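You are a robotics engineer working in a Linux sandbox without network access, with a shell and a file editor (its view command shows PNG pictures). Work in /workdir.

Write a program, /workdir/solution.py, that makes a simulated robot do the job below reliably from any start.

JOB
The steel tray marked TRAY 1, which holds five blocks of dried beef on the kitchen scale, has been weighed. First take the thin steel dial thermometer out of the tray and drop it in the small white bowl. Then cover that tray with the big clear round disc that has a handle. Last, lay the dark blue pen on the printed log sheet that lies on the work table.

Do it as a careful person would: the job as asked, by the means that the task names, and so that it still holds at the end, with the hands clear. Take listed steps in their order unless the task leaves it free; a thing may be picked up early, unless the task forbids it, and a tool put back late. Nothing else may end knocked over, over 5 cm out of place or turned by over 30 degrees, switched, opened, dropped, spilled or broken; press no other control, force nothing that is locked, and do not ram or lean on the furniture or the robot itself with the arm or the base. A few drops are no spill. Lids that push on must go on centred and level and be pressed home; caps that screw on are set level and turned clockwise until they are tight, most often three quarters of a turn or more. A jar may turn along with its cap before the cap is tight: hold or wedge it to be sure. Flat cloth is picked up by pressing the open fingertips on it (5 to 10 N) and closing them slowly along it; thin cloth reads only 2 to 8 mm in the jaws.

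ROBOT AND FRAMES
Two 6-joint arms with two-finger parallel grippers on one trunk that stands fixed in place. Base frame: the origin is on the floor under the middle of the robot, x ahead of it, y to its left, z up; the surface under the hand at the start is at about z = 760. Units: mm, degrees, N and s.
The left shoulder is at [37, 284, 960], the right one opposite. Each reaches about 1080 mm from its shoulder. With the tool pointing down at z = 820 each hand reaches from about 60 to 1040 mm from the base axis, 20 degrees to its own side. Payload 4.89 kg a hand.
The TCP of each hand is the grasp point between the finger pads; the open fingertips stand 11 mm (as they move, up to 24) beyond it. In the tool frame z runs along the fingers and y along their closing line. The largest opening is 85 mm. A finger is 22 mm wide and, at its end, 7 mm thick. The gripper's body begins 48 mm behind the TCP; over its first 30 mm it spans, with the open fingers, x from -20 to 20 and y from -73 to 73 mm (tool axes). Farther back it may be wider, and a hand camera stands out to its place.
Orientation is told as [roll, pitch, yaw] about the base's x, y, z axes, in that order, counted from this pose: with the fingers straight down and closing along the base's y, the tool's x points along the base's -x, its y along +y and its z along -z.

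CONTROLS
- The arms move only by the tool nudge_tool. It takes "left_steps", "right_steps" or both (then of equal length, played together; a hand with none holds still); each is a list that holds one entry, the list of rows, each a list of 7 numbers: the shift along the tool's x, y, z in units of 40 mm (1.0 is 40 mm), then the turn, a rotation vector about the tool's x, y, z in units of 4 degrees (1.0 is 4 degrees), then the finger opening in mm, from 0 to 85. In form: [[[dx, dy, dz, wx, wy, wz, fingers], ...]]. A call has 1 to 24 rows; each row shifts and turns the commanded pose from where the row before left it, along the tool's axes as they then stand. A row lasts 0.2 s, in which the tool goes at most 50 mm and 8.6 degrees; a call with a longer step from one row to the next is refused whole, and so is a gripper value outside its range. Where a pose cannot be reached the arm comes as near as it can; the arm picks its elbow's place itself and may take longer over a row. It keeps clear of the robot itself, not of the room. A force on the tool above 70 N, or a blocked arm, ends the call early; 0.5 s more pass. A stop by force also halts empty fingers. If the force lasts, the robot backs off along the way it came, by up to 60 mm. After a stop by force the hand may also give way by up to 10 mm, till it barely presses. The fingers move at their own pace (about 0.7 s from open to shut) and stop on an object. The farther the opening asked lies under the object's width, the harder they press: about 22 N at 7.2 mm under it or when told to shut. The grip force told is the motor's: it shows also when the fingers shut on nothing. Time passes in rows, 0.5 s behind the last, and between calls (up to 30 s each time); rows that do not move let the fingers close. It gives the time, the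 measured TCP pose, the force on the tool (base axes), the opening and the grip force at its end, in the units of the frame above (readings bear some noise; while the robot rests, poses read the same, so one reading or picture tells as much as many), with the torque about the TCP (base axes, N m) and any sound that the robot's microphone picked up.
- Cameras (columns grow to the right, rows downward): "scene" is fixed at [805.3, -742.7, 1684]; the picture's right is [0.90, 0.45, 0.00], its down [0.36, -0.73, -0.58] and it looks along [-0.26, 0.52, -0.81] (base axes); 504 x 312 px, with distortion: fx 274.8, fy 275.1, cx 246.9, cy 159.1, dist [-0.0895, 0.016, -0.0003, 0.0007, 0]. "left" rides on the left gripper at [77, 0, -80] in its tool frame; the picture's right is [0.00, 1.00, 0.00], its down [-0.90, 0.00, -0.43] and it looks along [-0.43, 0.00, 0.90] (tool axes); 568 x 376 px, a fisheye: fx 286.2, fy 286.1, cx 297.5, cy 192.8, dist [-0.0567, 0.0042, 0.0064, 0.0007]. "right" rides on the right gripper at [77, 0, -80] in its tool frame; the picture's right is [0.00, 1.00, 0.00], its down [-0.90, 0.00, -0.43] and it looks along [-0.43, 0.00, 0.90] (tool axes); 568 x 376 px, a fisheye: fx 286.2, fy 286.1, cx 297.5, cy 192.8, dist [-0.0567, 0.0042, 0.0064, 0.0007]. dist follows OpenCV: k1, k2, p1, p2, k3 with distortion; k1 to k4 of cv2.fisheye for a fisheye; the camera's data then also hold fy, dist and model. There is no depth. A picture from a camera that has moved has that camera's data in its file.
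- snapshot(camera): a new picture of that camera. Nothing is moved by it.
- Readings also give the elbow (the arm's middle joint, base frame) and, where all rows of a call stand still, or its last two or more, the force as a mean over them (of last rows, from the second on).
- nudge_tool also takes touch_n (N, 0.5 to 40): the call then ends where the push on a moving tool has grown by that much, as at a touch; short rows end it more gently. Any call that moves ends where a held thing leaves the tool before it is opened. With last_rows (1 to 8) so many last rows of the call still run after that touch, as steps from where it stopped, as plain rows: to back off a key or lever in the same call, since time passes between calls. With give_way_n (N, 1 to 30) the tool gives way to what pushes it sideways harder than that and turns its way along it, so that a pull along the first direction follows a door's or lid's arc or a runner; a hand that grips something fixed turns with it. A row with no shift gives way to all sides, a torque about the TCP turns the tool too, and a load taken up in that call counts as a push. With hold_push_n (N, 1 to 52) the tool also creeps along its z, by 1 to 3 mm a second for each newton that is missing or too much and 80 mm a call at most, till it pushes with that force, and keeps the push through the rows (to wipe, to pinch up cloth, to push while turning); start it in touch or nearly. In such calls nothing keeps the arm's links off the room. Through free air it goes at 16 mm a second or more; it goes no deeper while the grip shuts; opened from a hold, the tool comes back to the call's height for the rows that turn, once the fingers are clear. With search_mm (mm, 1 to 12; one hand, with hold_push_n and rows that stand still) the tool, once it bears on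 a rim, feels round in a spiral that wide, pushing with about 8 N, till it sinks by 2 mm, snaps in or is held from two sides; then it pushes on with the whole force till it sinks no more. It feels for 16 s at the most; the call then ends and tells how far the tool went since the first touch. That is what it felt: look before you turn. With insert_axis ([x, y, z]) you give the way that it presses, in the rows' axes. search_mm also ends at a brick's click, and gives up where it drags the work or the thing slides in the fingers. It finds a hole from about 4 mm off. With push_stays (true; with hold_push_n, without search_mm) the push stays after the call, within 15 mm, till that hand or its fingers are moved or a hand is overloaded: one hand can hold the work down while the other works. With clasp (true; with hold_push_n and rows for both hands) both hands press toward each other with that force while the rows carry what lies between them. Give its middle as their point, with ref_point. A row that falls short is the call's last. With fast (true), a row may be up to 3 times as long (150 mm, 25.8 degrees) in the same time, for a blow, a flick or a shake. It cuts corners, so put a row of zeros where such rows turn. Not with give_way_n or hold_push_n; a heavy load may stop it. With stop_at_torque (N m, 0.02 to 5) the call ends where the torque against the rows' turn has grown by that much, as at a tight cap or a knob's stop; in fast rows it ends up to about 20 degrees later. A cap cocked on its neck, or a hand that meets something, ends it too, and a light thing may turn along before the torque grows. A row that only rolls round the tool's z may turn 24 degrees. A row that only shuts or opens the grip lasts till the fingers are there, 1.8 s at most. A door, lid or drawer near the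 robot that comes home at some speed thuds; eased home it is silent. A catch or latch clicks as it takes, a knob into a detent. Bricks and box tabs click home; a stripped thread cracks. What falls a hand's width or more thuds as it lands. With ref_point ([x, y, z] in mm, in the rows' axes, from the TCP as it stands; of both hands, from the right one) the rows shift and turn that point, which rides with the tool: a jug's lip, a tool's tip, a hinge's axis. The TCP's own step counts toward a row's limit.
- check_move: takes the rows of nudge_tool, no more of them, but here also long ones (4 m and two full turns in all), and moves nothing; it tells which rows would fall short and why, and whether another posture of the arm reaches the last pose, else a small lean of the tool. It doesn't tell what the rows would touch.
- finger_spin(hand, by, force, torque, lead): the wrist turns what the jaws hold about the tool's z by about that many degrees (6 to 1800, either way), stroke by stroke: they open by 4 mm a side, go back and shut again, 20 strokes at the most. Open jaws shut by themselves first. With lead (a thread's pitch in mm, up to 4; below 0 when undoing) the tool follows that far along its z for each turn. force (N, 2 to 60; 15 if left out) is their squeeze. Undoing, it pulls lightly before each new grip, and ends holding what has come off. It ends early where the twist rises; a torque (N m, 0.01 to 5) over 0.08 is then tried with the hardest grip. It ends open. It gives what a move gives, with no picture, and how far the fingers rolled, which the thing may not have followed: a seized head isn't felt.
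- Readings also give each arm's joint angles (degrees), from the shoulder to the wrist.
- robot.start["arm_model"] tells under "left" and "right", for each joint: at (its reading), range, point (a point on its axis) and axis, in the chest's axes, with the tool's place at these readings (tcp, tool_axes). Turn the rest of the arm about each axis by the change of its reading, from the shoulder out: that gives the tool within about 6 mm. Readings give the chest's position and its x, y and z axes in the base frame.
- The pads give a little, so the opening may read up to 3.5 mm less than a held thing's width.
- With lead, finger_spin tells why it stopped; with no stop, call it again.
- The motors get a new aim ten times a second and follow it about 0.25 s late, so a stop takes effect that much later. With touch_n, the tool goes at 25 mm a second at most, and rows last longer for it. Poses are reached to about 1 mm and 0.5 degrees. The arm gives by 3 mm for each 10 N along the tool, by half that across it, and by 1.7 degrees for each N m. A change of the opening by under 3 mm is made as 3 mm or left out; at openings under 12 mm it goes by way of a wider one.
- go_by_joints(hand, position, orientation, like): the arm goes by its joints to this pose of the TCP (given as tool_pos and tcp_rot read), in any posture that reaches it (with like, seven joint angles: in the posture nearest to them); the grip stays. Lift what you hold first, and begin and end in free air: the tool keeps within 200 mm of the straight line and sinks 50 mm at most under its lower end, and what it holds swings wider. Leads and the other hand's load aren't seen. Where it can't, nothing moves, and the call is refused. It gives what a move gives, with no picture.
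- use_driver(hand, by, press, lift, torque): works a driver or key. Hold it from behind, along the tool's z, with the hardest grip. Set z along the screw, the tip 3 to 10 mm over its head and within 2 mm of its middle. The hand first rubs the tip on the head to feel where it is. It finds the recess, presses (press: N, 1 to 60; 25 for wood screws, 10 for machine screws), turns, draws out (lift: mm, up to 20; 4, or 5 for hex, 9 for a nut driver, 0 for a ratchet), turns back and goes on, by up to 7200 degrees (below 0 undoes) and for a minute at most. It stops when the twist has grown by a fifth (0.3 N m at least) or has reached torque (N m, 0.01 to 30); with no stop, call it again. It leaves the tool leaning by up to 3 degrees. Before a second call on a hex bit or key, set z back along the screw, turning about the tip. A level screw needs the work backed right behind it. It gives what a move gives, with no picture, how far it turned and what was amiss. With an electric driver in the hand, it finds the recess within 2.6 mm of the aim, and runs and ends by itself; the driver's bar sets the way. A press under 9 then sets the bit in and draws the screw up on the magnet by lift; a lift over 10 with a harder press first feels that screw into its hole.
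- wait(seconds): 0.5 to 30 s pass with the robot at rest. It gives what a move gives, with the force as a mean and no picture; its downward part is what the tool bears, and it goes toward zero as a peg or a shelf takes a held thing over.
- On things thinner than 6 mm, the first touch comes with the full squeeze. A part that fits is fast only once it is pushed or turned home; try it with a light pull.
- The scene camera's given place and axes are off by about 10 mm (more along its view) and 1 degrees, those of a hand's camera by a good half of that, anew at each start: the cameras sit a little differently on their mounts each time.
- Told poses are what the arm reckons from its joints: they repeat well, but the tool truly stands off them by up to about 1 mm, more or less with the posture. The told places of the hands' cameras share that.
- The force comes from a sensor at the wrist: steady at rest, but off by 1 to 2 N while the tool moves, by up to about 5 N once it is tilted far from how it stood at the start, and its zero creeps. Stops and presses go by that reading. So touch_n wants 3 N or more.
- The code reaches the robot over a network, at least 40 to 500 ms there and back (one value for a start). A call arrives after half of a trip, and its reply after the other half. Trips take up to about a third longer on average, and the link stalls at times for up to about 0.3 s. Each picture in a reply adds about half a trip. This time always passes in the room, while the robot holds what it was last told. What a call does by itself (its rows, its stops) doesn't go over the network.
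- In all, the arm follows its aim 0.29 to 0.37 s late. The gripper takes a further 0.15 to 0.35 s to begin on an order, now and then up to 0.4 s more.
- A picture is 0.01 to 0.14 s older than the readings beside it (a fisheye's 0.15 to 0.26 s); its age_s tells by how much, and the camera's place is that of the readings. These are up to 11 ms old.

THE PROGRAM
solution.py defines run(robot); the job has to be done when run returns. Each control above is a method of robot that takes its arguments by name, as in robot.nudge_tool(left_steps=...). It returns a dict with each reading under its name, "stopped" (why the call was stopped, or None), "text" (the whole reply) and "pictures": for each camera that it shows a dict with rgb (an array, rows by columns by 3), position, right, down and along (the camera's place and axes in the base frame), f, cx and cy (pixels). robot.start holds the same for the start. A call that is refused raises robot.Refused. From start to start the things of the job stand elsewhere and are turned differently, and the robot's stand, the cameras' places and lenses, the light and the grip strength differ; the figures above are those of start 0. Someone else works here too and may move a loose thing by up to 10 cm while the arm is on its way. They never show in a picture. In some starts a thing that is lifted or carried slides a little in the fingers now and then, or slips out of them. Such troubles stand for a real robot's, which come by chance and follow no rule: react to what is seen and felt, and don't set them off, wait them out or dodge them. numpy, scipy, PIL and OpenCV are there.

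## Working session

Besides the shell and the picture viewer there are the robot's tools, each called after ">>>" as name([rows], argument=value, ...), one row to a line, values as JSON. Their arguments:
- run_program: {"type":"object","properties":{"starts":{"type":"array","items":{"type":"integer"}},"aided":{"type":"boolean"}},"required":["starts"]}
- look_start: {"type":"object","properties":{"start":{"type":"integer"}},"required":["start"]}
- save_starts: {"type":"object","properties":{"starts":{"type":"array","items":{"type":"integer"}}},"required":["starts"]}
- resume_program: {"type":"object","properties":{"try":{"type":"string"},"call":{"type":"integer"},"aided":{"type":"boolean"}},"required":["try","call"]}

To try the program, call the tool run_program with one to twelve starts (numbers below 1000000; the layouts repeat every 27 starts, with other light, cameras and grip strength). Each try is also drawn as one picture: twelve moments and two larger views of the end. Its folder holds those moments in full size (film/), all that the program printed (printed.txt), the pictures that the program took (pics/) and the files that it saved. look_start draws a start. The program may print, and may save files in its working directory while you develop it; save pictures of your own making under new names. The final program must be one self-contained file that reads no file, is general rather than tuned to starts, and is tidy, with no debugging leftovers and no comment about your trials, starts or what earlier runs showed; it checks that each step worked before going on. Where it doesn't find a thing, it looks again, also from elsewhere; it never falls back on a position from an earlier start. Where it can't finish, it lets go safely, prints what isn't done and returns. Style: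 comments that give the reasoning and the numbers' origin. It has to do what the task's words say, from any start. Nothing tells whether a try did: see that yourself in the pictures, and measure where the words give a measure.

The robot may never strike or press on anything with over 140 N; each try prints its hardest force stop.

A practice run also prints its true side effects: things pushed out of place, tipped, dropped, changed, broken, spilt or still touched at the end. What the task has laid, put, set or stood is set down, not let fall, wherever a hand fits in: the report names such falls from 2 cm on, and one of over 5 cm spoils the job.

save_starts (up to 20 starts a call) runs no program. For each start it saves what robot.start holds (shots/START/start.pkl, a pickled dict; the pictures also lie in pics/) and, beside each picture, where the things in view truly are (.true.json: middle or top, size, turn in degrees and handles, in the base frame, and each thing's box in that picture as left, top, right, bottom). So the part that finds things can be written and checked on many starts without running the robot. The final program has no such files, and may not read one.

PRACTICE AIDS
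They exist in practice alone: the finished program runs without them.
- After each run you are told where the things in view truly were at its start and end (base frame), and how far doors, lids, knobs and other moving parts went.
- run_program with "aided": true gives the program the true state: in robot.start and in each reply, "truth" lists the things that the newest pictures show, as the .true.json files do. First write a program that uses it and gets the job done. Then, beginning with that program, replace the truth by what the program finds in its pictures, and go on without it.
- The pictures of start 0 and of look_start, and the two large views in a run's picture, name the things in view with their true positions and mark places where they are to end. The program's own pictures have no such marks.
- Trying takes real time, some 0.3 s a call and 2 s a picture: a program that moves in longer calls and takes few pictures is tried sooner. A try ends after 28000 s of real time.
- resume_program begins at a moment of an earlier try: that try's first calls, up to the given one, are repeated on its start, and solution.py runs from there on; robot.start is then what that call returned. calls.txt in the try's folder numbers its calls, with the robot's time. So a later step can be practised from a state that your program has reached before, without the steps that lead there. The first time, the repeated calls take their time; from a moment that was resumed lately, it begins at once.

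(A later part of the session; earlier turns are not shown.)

>>> run_program(starts=[1010,1011,1012,1013,1014,1015,1016,1017,1018])

```text
start 1010: the program ran to its end; ended at 222 s after 102 calls; force stops 0; side effects: none; picture: runs/016_start1010/film.png
truly, at the start (base frame, mm): dial thermometer middle [895.0, -128.0, 819.0], turned 4.0 degrees; small bowl middle [925.0, -374.0, 794.0], turned 55.0 degrees; clear baffle disc middle [556.0, -233.0, 778.0], turned 7.0 degrees; steel tray middle [897.0, 83.0, 806.0], turned -96.0 degrees; ballpoint pen middle [561.0, 114.0, 765.0], turned -85.0 degrees; batch log sheet middle [809.0, 341.0, 760.0], its own corners [[694.0, 475.0, 760.0], [707.0, 197.0, 760.0], [923.0, 206.0, 760.0], [910.0, 485.0, 760.0]], 100% lying open; mixing bowl middle [680.0, -610.0, 810.0], turned -90.0 degrees; beef and onion block middle [869.0, -124.0, 807.0], turned -96.0 degrees; scale on key middle [788.0, 143.0, 785.0], slid to -0.0 (shut 0.0, open 2.0); tare key middle [779.0, 56.0, 785.0], slid to -0.0 (shut 0.0, open 2.0); jar lid middle [855.0, -540.0, 768.0], turned -90.0 degrees
truly, at the end (base frame, mm): dial thermometer middle [956.0, -382.0, 809.0], turned -27.0 degrees; small bowl middle [925.0, -374.0, 794.0], turned 55.0 degrees; clear baffle disc middle [892.0, 84.0, 835.0], turned 40.0 degrees; steel tray middle [897.0, 83.0, 806.0], turned -96.0 degrees; ballpoint pen middle [748.0, 339.0, 765.0], turned -87.0 degrees; batch log sheet middle [809.0, 341.0, 760.0], its own corners [[694.0, 475.0, 760.0], [707.0, 197.0, 760.0], [923.0, 206.0, 760.0], [910.0, 485.0, 760.0]], 100% lying open; mixing bowl middle [680.0, -610.0, 810.0], turned -90.0 degrees; scale on key middle [788.0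, 143.0, 785.0], slid to -0.0 (shut 0.0, open 2.0); scoop middle [665.0, -775.0, 781.0], turned 0.0 degrees; paper clip middle [801.0, 459.0, 761.0], turned -86.0 degrees; open foil bag middle [610.0, -925.0, 883.0]; dark beef block middle [915.0, 265.0, 807.0], turned -96.0 degrees; tare key middle [779.0, 56.0, 785.0], slid to -0.0 (shut 0.0, open 2.0); dark beef block middle [904.0, 172.0, 807.0], turned -96.0 degrees; marker pen middle [799.0, -637.0, 768.0], turned 178.0 degrees; kitchen scale middle [850.0, 91.0, 778.0], turned -96.0 degrees
truly, parts that move: scale on key slides from 0 (shut) to 2 (open) mm: -0 at the start, -0 to -0 on the way, -0 at the end; tare key slides from 0 (shut) to 2 (open) mm: -0 at the start, -0 to -0 on the way, -0 at the end; door latch turns from 0 (shut) to 90 (open) degrees: 0 at the start, 0 to 0 on the way, 0 at the end; dryer door turns from 0 (shut) to 115 (open) degrees: 0 at the start, 0 to 0 on the way, 0 at the end; flashlight tail button slides from 0 (shut) to 2 (open) mm: -0 at the start, -0 to -0 on the way, -0 at the end
Done: thermometer into the bowl.
The disc was not gripped well; looking again.
Done: disc onto the tray.
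Done: pen onto the log sheet.

start 1011: the program ran to its end; ended at 174 s after 86 calls; force stops 0; side effects: none; picture: runs/016_start1011/film.png
truly, at the start (base frame, mm): dial thermometer middle [895.0, -128.0, 819.0], turned 4.0 degrees; small bowl middle [756.0, -379.0, 794.0], turned 179.0 degrees; clear baffle disc middle [501.0, -316.0, 778.0], turned -91.0 degrees; steel tray middle [897.0, 83.0, 806.0], turned -96.0 degrees; ballpoint pen middle [597.0, 67.0, 765.0], turned 41.0 degrees; batch log sheet middle [809.0, 341.0, 760.0], its own corners [[694.0, 475.0, 760.0], [707.0, 197.0, 760.0], [923.0, 206.0, 760.0], [910.0, 485.0, 760.0]], 100% lying open; scale on key middle [788.0, 143.0, 785.0], slid to -0.0 (shut 0.0, open 2.0); tare key middle [779.0, 56.0, 785.0], slid to -0.0 (shut 0.0, open 2.0); beef and onion block middle [869.0, -124.0, 807.0], turned -96.0 degrees; beef and onion block middle [882.0, -31.0, 807.0], turned -96.0 degrees; kitchen scale middle [850.0, 91.0, 778.0], turned -96.0 degrees
truly, at the end (base frame, mm): dial thermometer middle [785.0, -378.0, 808.0], turned -102.0 degrees; small bowl middle [756.0, -379.0, 794.0], turned 179.0 degrees; clear baffle disc middle [893.0, 84.0, 835.0], turned -54.0 degrees; steel tray middle [897.0, 83.0, 806.0], turned -96.0 degrees; ballpoint pen middle [749.0, 336.0, 765.0], turned 92.0 degrees; batch log sheet middle [809.0, 341.0, 760.0], its own corners [[694.0, 475.0, 760.0], [707.0, 197.0, 760.0], [923.0, 206.0, 760.0], [910.0, 485.0, 760.0]], 100% lying open; mixing bowl middle [680.0, -610.0, 810.0], turned -90.0 degrees; scale on key middle [788.0, 143.0, 785.0], slid to -0.0 (shut 0.0, open 2.0); scoop middle [665.0, -775.0, 781.0], turned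 0.0 degrees; paper clip middle [801.0, 459.0, 761.0], turned -86.0 degrees; open foil bag middle [610.0, -925.0, 883.0]; dark beef block middle [915.0, 265.0, 807.0], turned -96.0 degrees; tare key middle [779.0, 56.0, 785.0], slid to -0.0 (shut 0.0, open 2.0); dark beef block middle [904.0, 172.0, 807.0], turned -96.0 degrees; marker pen middle [799.0, -637.0, 768.0], turned 178.0 degrees; kitchen scale middle [850.0, 91.0, 778.0], turned -96.0 degrees
truly, parts that move: scale on key slides from 0 (shut) to 2 (open) mm: -0 at the start, -0 to -0 on the way, -0 at the end; tare key slides from 0 (shut) to 2 (open) mm: -0 at the start, -0 to -0 on the way, -0 at the end; door latch turns from 0 (shut) to 90 (open) degrees: 0 at the start, 0 to 0 on the way, 0 at the end; dryer door turns from 0 (shut) to 115 (open) degrees: 0 at the start, 0 to 0 on the way, 0 at the end; flashlight tail button slides from 0 (shut) to 2 (open) mm: -0 at the start, -0 to -0 on the way, -0 at the end
Done: thermometer into the bowl.
Done: disc onto the tray.
Done: pen onto the log sheet.

start 1012: the program ran to its end; ended at 208 s after 88 calls; force stops 0; side effects: none; picture: runs/016_start1012/film.png
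truly, at the start (base frame, mm): dial thermometer middle [895.0, -78.0, 819.0], turned 4.0 degrees; small bowl middle [954.0, -335.0, 794.0], turned 23.0 degrees; clear baffle disc middle [474.0, -170.0, 778.0], turned 83.0 degrees; steel tray middle [897.0, 133.0, 806.0], turned -96.0 degrees; ballpoint pen middle [631.0, 101.0, 765.0], turned 90.0 degrees; batch log sheet middle [809.0, 391.0, 760.0], its own corners [[694.0, 525.0, 760.0], [707.0, 247.0, 760.0], [923.0, 256.0, 760.0], [910.0, 535.0, 760.0]], 100% lying open; scale on key middle [788.0, 193.0, 785.0], slid to -0.0 (shut 0.0, open 2.0); tare key middle [779.0, 106.0, 785.0], slid to -0.0 (shut 0.0, open 2.0); dark beef block middle [904.0, 222.0, 807.0], turned -96.0 degrees; door latch middle [985.0, 143.0, 1213.0], turned to 0.0 degrees (shut 0.0, open 90.0); dark beef block middle [915.0, 315.0, 807.0], turned -96.0 degrees; beef and onion block middle [869.0, -74.0, 807.0], turned -96.0 degrees; kitchen scale middle [850.0, 141.0, 778.0], turned -96.0 degrees; beef and onion block middle [894.0, 121.0, 807.0], turned -96.0 degrees; baking paper liner middle [897.0, 133.0, 799.0], its own corners [[833.0, 389.0, 799.0], [781.0, -104.0, 799.0], [961.0, -123.0, 799.0], [1013.0, 371.0, 799.0]], 100% lying open; dryer door middle [1032.0, 319.0, 1236.0], turned to 0.0 degrees (shut 0.0, open 115.0)
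truly, at the end (base frame, mm): dial thermometer middle [975.0, -361.0, 809.0], turned -29.0 degrees; small bowl middle [954.0, -335.0, 794.0], turned 23.0 degrees; clear baffle disc middle [893.0, 135.0, 835.0], turned 118.0 degrees; steel tray middle [897.0, 133.0, 806.0], turned -96.0 degrees; ballpoint pen middle [750.0, 387.0, 765.0], turned 92.0 degrees; batch log sheet middle [809.0, 391.0, 760.0], its own corners [[694.0, 525.0, 760.0], [707.0, 247.0, 760.0], [923.0, 256.0, 760.0], [910.0, 535.0, 760.0]], 100% lying open; mixing bowl middle [680.0, -560.0, 810.0], turned -90.0 degrees; scale on key middle [788.0, 193.0, 785.0], slid to -0.0 (shut 0.0, open 2.0); open foil bag middle [610.0, -875.0, 883.0]; scoop middle [665.0, -725.0, 781.0], turned 0.0 degrees; tare key middle [779.0, 106.0, 785.0], slid to -0.0 (shut 0.0, open 2.0); dark beef block middle [904.0, 222.0, 807.0], turned -96.0 degrees; dark beef block middle [915.0, 315.0, 807.0], turned -96.0 degrees; kitchen scale middle [850.0, 141.0, 778.0], turned -96.0 degrees; marker pen middle [799.0, -587.0, 768.0], turned 178.0 degrees; paper clip middle [801.0, 509.0, 761.0], turned -86.0 degrees
truly, parts that move: scale on key slides from 0 (shut) to 2 (open) mm: -0 at the start, -0 to -0 on the way, -0 at the end; tare key slides from 0 (shut) to 2 (open) mm: -0 at the start, -0 to -0 on the way, -0 at the end; door latch turns from 0 (shut) to 90 (open) degrees: 0 at the start, 0 to 0 on the way, 0 at the end; dryer door turns from 0 (shut) to 115 (open) degrees: 0 at the start, 0 to 0 on the way, 0 at the end; flashlight tail button slides from 0 (shut) to 2 (open) mm: -0 at the start, -0 to -0 on the way, -0 at the end
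Done: thermometer into the bowl.
Done: disc onto the tray.
Done: pen onto the log sheet.

start 1013: the program ran to its end; ended at 175 s after 86 calls; force stops 0; side effects: none; picture: runs/016_start1013/film.png
truly, at the start (base frame, mm): dial thermometer middle [845.0, -128.0, 819.0], turned 4.0 degrees; small bowl middle [867.0, -391.0, 794.0], turned 1.0 degrees; clear baffle disc middle [422.0, -172.0, 778.0], turned 145.0 degrees; steel tray middle [847.0, 83.0, 806.0], turned -96.0 degrees; ballpoint pen middle [558.0, 136.0, 765.0], turned -26.0 degrees; batch log sheet middle [759.0, 341.0, 760.0], its own corners [[644.0, 475.0, 760.0], [657.0, 197.0, 760.0], [873.0, 206.0, 760.0], [860.0, 485.0, 760.0]], 100% lying open; beef and onion block middle [819.0, -124.0, 807.0], turned -96.0 degrees; scale on key middle [738.0, 143.0, 785.0], slid to -0.0 (shut 0.0, open 2.0); tare key middle [729.0, 56.0, 785.0], slid to -0.0 (shut 0.0, open 2.0); mixing bowl middle [630.0, -610.0, 810.0], turned -90.0 degrees; jar lid middle [805.0, -540.0, 768.0], turned -90.0 degrees; beef and onion block middle [832.0, -31.0, 807.0], turned -96.0 degrees; quart jar middle [915.0, -545.0, 843.0], turned -90.0 degrees; door latch middle [935.0, 93.0, 1213.0], turned to 0.0 degrees (shut 0.0, open 90.0); kitchen scale middle [800.0, 91.0, 778.0], turned -96.0 degrees; dark beef block middle [854.0, 172.0, 807.0], turned -96.0 degrees
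truly, at the end (base frame, mm): dial thermometer middle [899.0, -392.0, 809.0], turned -105.0 degrees; small bowl middle [867.0, -391.0, 794.0], turned 1.0 degrees; clear baffle disc middle [844.0, 84.0, 835.0], turned -180.0 degrees; steel tray middle [847.0, 83.0, 806.0], turned -96.0 degrees; ballpoint pen middle [698.0, 340.0, 765.0], turned -88.0 degrees; batch log sheet middle [759.0, 341.0, 760.0], its own corners [[644.0, 475.0, 760.0], [657.0, 197.0, 760.0], [873.0, 206.0, 760.0], [860.0, 485.0, 760.0]], 100% lying open; mixing bowl middle [630.0, -610.0, 810.0], turned -90.0 degrees; scale on key middle [738.0, 143.0, 785.0], slid to -0.0 (shut 0.0, open 2.0); dark beef block middle [865.0, 265.0, 807.0], turned -96.0 degrees; paper clip middle [751.0, 459.0, 761.0], turned -86.0 degrees; scoop middle [615.0, -775.0, 781.0], turned 0.0 degrees; dark beef block middle [854.0, 172.0, 807.0], turned -96.0 degrees; tare key middle [729.0, 56.0, 785.0], slid to -0.0 (shut 0.0, open 2.0); marker pen middle [749.0, -637.0, 768.0], turned 178.0 degrees; open foil bag middle [560.0, -925.0, 883.0]; kitchen scale middle [800.0, 91.0, 778.0], turned -96.0 degrees
truly, parts that move: scale on key slides from 0 (shut) to 2 (open) mm: -0 at the start, -0 to -0 on the way, -0 at the end; tare key slides from 0 (shut) to 2 (open) mm: -0 at the start, -0 to -0 on the way, -0 at the end; door latch turns from 0 (shut) to 90 (open) degrees: 0 at the start, 0 to 0 on the way, 0 at the end; dryer door turns from 0 (shut) to 115 (open) degrees: 0 at the start, 0 to 0 on the way, 0 at the end; flashlight tail button slides from 0 (shut) to 2 (open) mm: -0 at the start, -0 to -0 on the way, -0 at the end
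Done: thermometer into the bowl.
Done: disc onto the tray.
Done: pen onto the log sheet.

start 1014: the program ran to its end; ended at 183 s after 87 calls; force stops 0; side effects: none; picture: runs/016_start1014/film.png
truly, at the start (base frame, mm): dial thermometer middle [845.0, -128.0, 819.0], turned 4.0 degrees; small bowl middle [885.0, -306.0, 794.0], turned 9.0 degrees; clear baffle disc middle [391.0, -212.0, 778.0], turned 122.0 degrees; steel tray middle [847.0, 83.0, 806.0], turned -96.0 degrees; ballpoint pen middle [603.0, 114.0, 765.0], turned 64.0 degrees; batch log sheet middle [759.0, 341.0, 760.0], its own corners [[644.0, 475.0, 760.0], [657.0, 197.0, 760.0], [873.0, 206.0, 760.0], [860.0, 485.0, 760.0]], 100% lying open; scale on key middle [738.0, 143.0, 785.0], slid to -0.0 (shut 0.0, open 2.0); beef and onion block middle [819.0, -124.0, 807.0], turned -96.0 degrees; tare key middle [729.0, 56.0, 785.0], slid to -0.0 (shut 0.0, open 2.0); dark beef block middle [854.0, 172.0, 807.0], turned -96.0 degrees; kitchen scale middle [800.0, 91.0, 778.0], turned -96.0 degrees; mixing bowl middle [630.0, -610.0, 810.0], turned -90.0 degrees; jar lid middle [805.0, -540.0, 768.0], turned -90.0 degrees; beef and onion block middle [844.0, 71.0, 807.0], turned -96.0 degrees; dark beef block middle [865.0, 265.0, 807.0], turned -96.0 degrees; door latch middle [935.0, 93.0, 1213.0], turned to 0.0 degrees (shut 0.0, open 90.0)
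truly, at the end (base frame, mm): dial thermometer middle [913.0, -302.0, 808.0], turned -93.0 degrees; small bowl middle [885.0, -306.0, 794.0], turned 9.0 degrees; clear baffle disc middle [840.0, 82.0, 835.0], turned 161.0 degrees; steel tray middle [847.0, 83.0, 806.0], turned -96.0 degrees; ballpoint pen middle [699.0, 334.0, 765.0], turned 92.0 degrees; batch log sheet middle [759.0, 341.0, 760.0], its own corners [[644.0, 475.0, 760.0], [657.0, 197.0, 760.0], [873.0, 206.0, 760.0], [860.0, 485.0, 760.0]], 100% lying open; mixing bowl middle [630.0, -610.0, 810.0], turned -90.0 degrees; scale on key middle [738.0, 143.0, 785.0], slid to -0.0 (shut 0.0, open 2.0); dark beef block middle [865.0, 265.0, 807.0], turned -96.0 degrees; paper clip middle [751.0, 459.0, 761.0], turned -86.0 degrees; scoop middle [615.0, -775.0, 781.0], turned 0.0 degrees; dark beef block middle [854.0, 172.0, 807.0], turned -96.0 degrees; marker pen middle [749.0, -637.0, 768.0], turned 178.0 degrees; tare key middle [729.0, 56.0, 785.0], slid to -0.0 (shut 0.0, open 2.0); marker cap middle [747.0, -687.0, 768.0], turned 177.0 degrees; open foil bag middle [560.0, -925.0, 883.0]
truly, parts that move: scale on key slides from 0 (shut) to 2 (open) mm: -0 at the start, -0 to -0 on the way, -0 at the end; tare key slides from 0 (shut) to 2 (open) mm: -0 at the start, -0 to -0 on the way, -0 at the end; door latch turns from 0 (shut) to 90 (open) degrees: 0 at the start, 0 to 0 on the way, 0 at the end; dryer door turns from 0 (shut) to 115 (open) degrees: 0 at the start, 0 to 0 on the way, 0 at the end; flashlight tail button slides from 0 (shut) to 2 (open) mm: -0 at the start, -0 to -0 on the way, -0 at the end
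Done: thermometer into the bowl.
Done: disc onto the tray.
Done: pen onto the log sheet.

start 1015: the program ran to its end; ended at 174 s after 86 calls; force stops 0; side effects: none; picture: runs/016_start1015/film.png
truly, at the start (base frame, mm): dial thermometer middle [895.0, -128.0, 819.0], turned 4.0 degrees; small bowl middle [953.0, -330.0, 794.0], turned -38.0 degrees; clear baffle disc middle [445.0, -285.0, 778.0], turned 162.0 degrees; steel tray middle [897.0, 83.0, 806.0], turned -96.0 degrees; ballpoint pen middle [610.0, 224.0, 765.0], turned 14.0 degrees; batch log sheet middle [808.0, 341.0, 760.0], its own corners [[694.0, 475.0, 760.0], [707.0, 197.0, 760.0], [923.0, 207.0, 760.0], [910.0, 485.0, 760.0]], 100% lying open; scale on key middle [788.0, 143.0, 785.0], slid to -0.0 (shut 0.0, open 2.0); dark beef block middle [915.0, 265.0, 807.0], turned -96.0 degrees; dark beef block middle [904.0, 173.0, 807.0], turned -96.0 degrees; tare key middle [779.0, 56.0, 785.0], slid to -0.0 (shut 0.0, open 2.0); paper clip middle [801.0, 459.0, 761.0], turned -86.0 degrees; kitchen scale middle [850.0, 91.0, 778.0], turned -96.0 degrees; door latch middle [985.0, 93.0, 1213.0], turned to 0.0 degrees (shut 0.0, open 90.0); beef and onion block middle [894.0, 71.0, 807.0], turned -96.0 degrees; baking paper liner middle [897.0, 84.0, 799.0], its own corners [[833.0, 340.0, 799.0], [781.0, -154.0, 799.0], [961.0, -173.0, 799.0], [1013.0, 321.0, 799.0]], 100% lying open; dryer door middle [1032.0, 269.0, 1236.0], turned to 0.0 degrees (shut 0.0, open 115.0)
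truly, at the end (base frame, mm): dial thermometer middle [981.0, -339.0, 809.0], turned -104.0 degrees; small bowl middle [953.0, -330.0, 794.0], turned -38.0 degrees; clear baffle disc middle [892.0, 84.0, 835.0], turned -159.0 degrees; steel tray middle [897.0, 83.0, 806.0], turned -96.0 degrees; ballpoint pen middle [748.0, 336.0, 765.0], turned 92.0 degrees; batch log sheet middle [808.0, 341.0, 760.0], its own corners [[694.0, 475.0, 760.0], [707.0, 197.0, 760.0], [923.0, 207.0, 760.0], [910.0, 485.0, 760.0]], 100% lying open; mixing bowl middle [680.0, -610.0, 810.0], turned -90.0 degrees; scale on key middle [788.0, 143.0, 785.0], slid to -0.0 (shut 0.0, open 2.0); scoop middle [665.0, -775.0, 781.0], turned 0.0 degrees; paper clip middle [801.0, 459.0, 761.0], turned -86.0 degrees; dark beef block middle [915.0, 265.0, 807.0], turned -96.0 degrees; open foil bag middle [610.0, -925.0, 883.0]; tare key middle [779.0, 56.0, 785.0], slid to -0.0 (shut 0.0, open 2.0); dark beef block middle [904.0, 173.0, 807.0], turned -96.0 degrees; marker pen middle [799.0, -637.0, 768.0], turned 178.0 degrees; kitchen scale middle [850.0, 91.0, 778.0], turned -96.0 degrees
truly, parts that move: scale on key slides from 0 (shut) to 2 (open) mm: -0 at the start, -0 to -0 on the way, -0 at the end; tare key slides from 0 (shut) to 2 (open) mm: -0 at the start, -0 to -0 on the way, -0 at the end; door latch turns from 0 (shut) to 90 (open) degrees: 0 at the start, 0 to 0 on the way, 0 at the end; dryer door turns from 0 (shut) to 115 (open) degrees: 0 at the start, 0 to 0 on the way, 0 at the end; flashlight tail button slides from 0 (shut) to 2 (open) mm: -0 at the start, -0 to -0 on the way, -0 at the end
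Done: thermometer into the bowl.
Done: disc onto the tray.
Done: pen onto the log sheet.

start 1016: the program ran to its end; ended at 206 s after 102 calls; force stops 0; side effects: none; picture: runs/016_start1016/film.png
truly, at the start (base frame, mm): dial thermometer middle [845.0, -78.0, 819.0], turned 4.0 degrees; small bowl middle [810.0, -265.0, 794.0], turned -47.0 degrees; clear baffle disc middle [418.0, -107.0, 778.0], turned 84.0 degrees; steel tray middle [847.0, 133.0, 806.0], turned -96.0 degrees; ballpoint pen middle [600.0, 182.0, 765.0], turned -40.0 degrees; batch log sheet middle [758.0, 391.0, 760.0], its own corners [[644.0, 525.0, 760.0], [657.0, 247.0, 760.0], [873.0, 257.0, 760.0], [860.0, 535.0, 760.0]], 100% lying open; scale on key middle [738.0, 193.0, 785.0], slid to -0.0 (shut 0.0, open 2.0); door latch middle [935.0, 143.0, 1213.0], turned to 0.0 degrees (shut 0.0, open 90.0); dryer door middle [982.0, 319.0, 1236.0], turned to 0.0 degrees (shut 0.0, open 115.0); dark beef block middle [865.0, 315.0, 807.0], turned -96.0 degrees; paper clip middle [751.0, 509.0, 761.0], turned -86.0 degrees; dark beef block middle [854.0, 223.0, 807.0], turned -96.0 degrees; tare key middle [729.0, 106.0, 785.0], slid to -0.0 (shut 0.0, open 2.0); beef and onion block middle [819.0, -74.0, 807.0], turned -96.0 degrees
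truly, at the end (base frame, mm): dial thermometer middle [836.0, -257.0, 808.0], turned -86.0 degrees; small bowl middle [810.0, -265.0, 794.0], turned -47.0 degrees; clear baffle disc middle [845.0, 134.0, 835.0], turned 120.0 degrees; steel tray middle [847.0, 134.0, 806.0], turned -96.0 degrees; ballpoint pen middle [698.0, 391.0, 765.0], turned -88.0 degrees; batch log sheet middle [758.0, 391.0, 760.0], its own corners [[644.0, 525.0, 760.0], [657.0, 247.0, 760.0], [873.0, 257.0, 760.0], [860.0, 535.0, 760.0]], 100% lying open; mixing bowl middle [630.0, -560.0, 810.0], turned -90.0 degrees; scale on key middle [738.0, 193.0, 785.0], slid to -0.0 (shut 0.0, open 2.0); scoop middle [615.0, -725.0, 781.0], turned 0.0 degrees; tare key middle [729.0, 106.0, 785.0], slid to -0.0 (shut 0.0, open 2.0); open foil bag middle [560.0, -875.0, 883.0]; dark beef block middle [854.0, 223.0, 807.0], turned -96.0 degrees; dark beef block middle [865.0, 315.0, 807.0], turned -96.0 degrees; kitchen scale middle [800.0, 141.0, 778.0], turned -96.0 degrees; marker pen middle [749.0, -587.0, 768.0], turned 178.0 degrees; paper clip middle [751.0, 509.0, 761.0], turned -86.0 degrees
truly, parts that move: scale on key slides from 0 (shut) to 2 (open) mm: -0 at the start, -0 to -0 on the way, -0 at the end; door latch turns from 0 (shut) to 90 (open) degrees: 0 at the start, 0 to 0 on the way, 0 at the end; dryer door turns from 0 (shut) to 115 (open) degrees: 0 at the start, 0 to 0 on the way, 0 at the end; tare key slides from 0 (shut) to 2 (open) mm: -0 at the start, -0 to -0 on the way, -0 at the end; flashlight tail button slides from 0 (shut) to 2 (open) mm: -0 at the start, -0 to -0 on the way, -0 at the end
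Done: thermometer into the bowl.
The disc was not gripped well; looking again.
Done: disc onto the tray.
Done: pen onto the log sheet.

start 1017: the program ran to its end; ended at 205 s after 103 calls; force stops 0; side effects: none; picture: runs/016_start1017/film.png
truly, at the start (base frame, mm): dial thermometer middle [895.0, -178.0, 819.0], turned 4.0 degrees; small bowl middle [987.0, -360.0, 794.0], turned -71.0 degrees; clear baffle disc middle [434.0, -367.0, 778.0], turned -176.0 degrees; steel tray middle [897.0, 33.0, 806.0], turned -96.0 degrees; ballpoint pen middle [585.0, 196.0, 765.0], turned -99.0 degrees; batch log sheet middle [808.0, 291.0, 760.0], its own corners [[694.0, 425.0, 760.0], [707.0, 147.0, 760.0], [923.0, 157.0, 760.0], [910.0, 435.0, 760.0]], 100% lying open; scale on key middle [788.0, 93.0, 785.0], slid to -0.0 (shut 0.0, open 2.0); door latch middle [985.0, 43.0, 1213.0], turned to 0.0 degrees (shut 0.0, open 90.0); dryer door middle [1032.0, 219.0, 1236.0], turned to 0.0 degrees (shut 0.0, open 115.0); mixing bowl middle [680.0, -660.0, 810.0], turned -90.0 degrees; beef and onion block middle [869.0, -174.0, 807.0], turned -96.0 degrees; tare key middle [779.0, 6.0, 785.0], slid to -0.0 (shut 0.0, open 2.0)
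truly, at the end (base frame, mm): dial thermometer middle [1007.0, -385.0, 809.0], turned -110.0 degrees; small bowl middle [987.0, -360.0, 794.0], turned -71.0 degrees; clear baffle disc middle [894.0, 31.0, 835.0], turned -137.0 degrees; steel tray middle [897.0, 33.0, 806.0], turned -96.0 degrees; ballpoint pen middle [749.0, 289.0, 765.0], turned -88.0 degrees; batch log sheet middle [808.0, 291.0, 760.0], its own corners [[694.0, 425.0, 760.0], [707.0, 147.0, 760.0], [923.0, 157.0, 760.0], [910.0, 435.0, 760.0]], 100% lying open; mixing bowl middle [680.0, -660.0, 810.0], turned -90.0 degrees; paper clip middle [801.0, 409.0, 761.0], turned -86.0 degrees; scale on key middle [788.0, 93.0, 785.0], slid to -0.0 (shut 0.0, open 2.0); dark beef block middle [915.0, 215.0, 807.0], turned -96.0 degrees; scoop middle [665.0, -825.0, 781.0], turned 0.0 degrees; marker pen middle [799.0, -687.0, 768.0], turned 178.0 degrees; dark beef block middle [904.0, 123.0, 807.0], turned -96.0 degrees; tare key middle [779.0, 6.0, 785.0], slid to -0.0 (shut 0.0, open 2.0); open foil bag middle [610.0, -975.0, 883.0]; jar lid middle [855.0, -590.0, 768.0], turned -90.0 degrees
truly, parts that move: scale on key slides from 0 (shut) to 2 (open) mm: -0 at the start, -0 to -0 on the way, -0 at the end; door latch turns from 0 (shut) to 90 (open) degrees: 0 at the start, 0 to 0 on the way, 0 at the end; dryer door turns from 0 (shut) to 115 (open) degrees: 0 at the start, 0 to 0 on the way, 0 at the end; tare key slides from 0 (shut) to 2 (open) mm: -0 at the start, -0 to -0 on the way, -0 at the end; flashlight tail button slides from 0 (shut) to 2 (open) mm: -0 at the start, -0 to -0 on the way, -0 at the end
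Done: thermometer into the bowl.
Done: disc onto the tray.
The pen was not gripped well; looking again.
Done: pen onto the log sheet.

start 1018: the program ran to its end; ended at 187 s after 86 calls; force stops 0; side effects: none; picture: runs/016_start1018/film.png
truly, at the start (base frame, mm): dial thermometer middle [845.0, -128.0, 819.0], turned 4.0 degrees; small bowl middle [910.0, -325.0, 794.0], turned -155.0 degrees; clear baffle disc middle [413.0, -219.0, 778.0], turned -10.0 degrees; steel tray middle [847.0, 83.0, 806.0], turned -96.0 degrees; ballpoint pen middle [570.0, 181.0, 765.0], turned -133.0 degrees; batch log sheet middle [759.0, 341.0, 760.0], its own corners [[644.0, 475.0, 760.0], [657.0, 197.0, 760.0], [873.0, 206.0, 760.0], [860.0, 485.0, 760.0]], 100% lying open; beef and onion block middle [819.0, -124.0, 807.0], turned -96.0 degrees; scale on key middle [738.0, 143.0, 785.0], slid to -0.0 (shut 0.0, open 2.0); tare key middle [729.0, 56.0, 785.0], slid to -0.0 (shut 0.0, open 2.0); mixing bowl middle [630.0, -610.0, 810.0], turned -90.0 degrees; door latch middle [935.0, 93.0, 1213.0], turned to 0.0 degrees (shut 0.0, open 90.0); beef and onion block middle [832.0, -31.0, 807.0], turned -96.0 degrees; jar lid middle [805.0, -540.0, 768.0], turned -90.0 degrees; kitchen scale middle [800.0, 91.0, 778.0], turned -96.0 degrees; dark beef block middle [854.0, 172.0, 807.0], turned -96.0 degrees; beef and onion block middle [844.0, 71.0, 807.0], turned -96.0 degrees
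truly, at the end (base frame, mm): dial thermometer middle [940.0, -322.0, 809.0], turned -102.0 degrees; small bowl middle [910.0, -325.0, 794.0], turned -155.0 degrees; clear baffle disc middle [847.0, 85.0, 835.0], turned 27.0 degrees; steel tray middle [847.0, 83.0, 806.0], turned -96.0 degrees; ballpoint pen middle [699.0, 336.0, 765.0], turned -88.0 degrees; batch log sheet middle [759.0, 341.0, 760.0], its own corners [[644.0, 475.0, 760.0], [657.0, 197.0, 760.0], [873.0, 206.0, 760.0], [860.0, 485.0, 760.0]], 100% lying open; mixing bowl middle [630.0, -610.0, 810.0], turned -90.0 degrees; scale on key middle [738.0, 143.0, 785.0], slid to -0.0 (shut 0.0, open 2.0); dark beef block middle [865.0, 265.0, 807.0], turned -96.0 degrees; paper clip middle [751.0, 459.0, 761.0], turned -86.0 degrees; scoop middle [615.0, -775.0, 781.0], turned 0.0 degrees; dark beef block middle [854.0, 172.0, 807.0], turned -96.0 degrees; tare key middle [729.0, 56.0, 785.0], slid to -0.0 (shut 0.0, open 2.0); marker pen middle [749.0, -637.0, 768.0], turned 178.0 degrees; open foil bag middle [560.0, -925.0, 883.0]; kitchen scale middle [800.0, 91.0, 778.0], turned -96.0 degrees
truly, parts that move: scale on key slides from 0 (shut) to 2 (open) mm: -0 at the start, -0 to -0 on the way, -0 at the end; tare key slides from 0 (shut) to 2 (open) mm: -0 at the start, -0 to -0 on the way, -0 at the end; door latch turns from 0 (shut) to 90 (open) degrees: 0 at the start, 0 to 0 on the way, 0 at the end; dryer door turns from 0 (shut) to 115 (open) degrees: 0 at the start, 0 to 0 on the way, 0 at the end; flashlight tail button slides from 0 (shut) to 2 (open) mm: -0 at the start, -0 to -0 on the way, -0 at the end
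Done: thermometer into the bowl.
Done: disc onto the tray.
Done: pen onto the log sheet.
```

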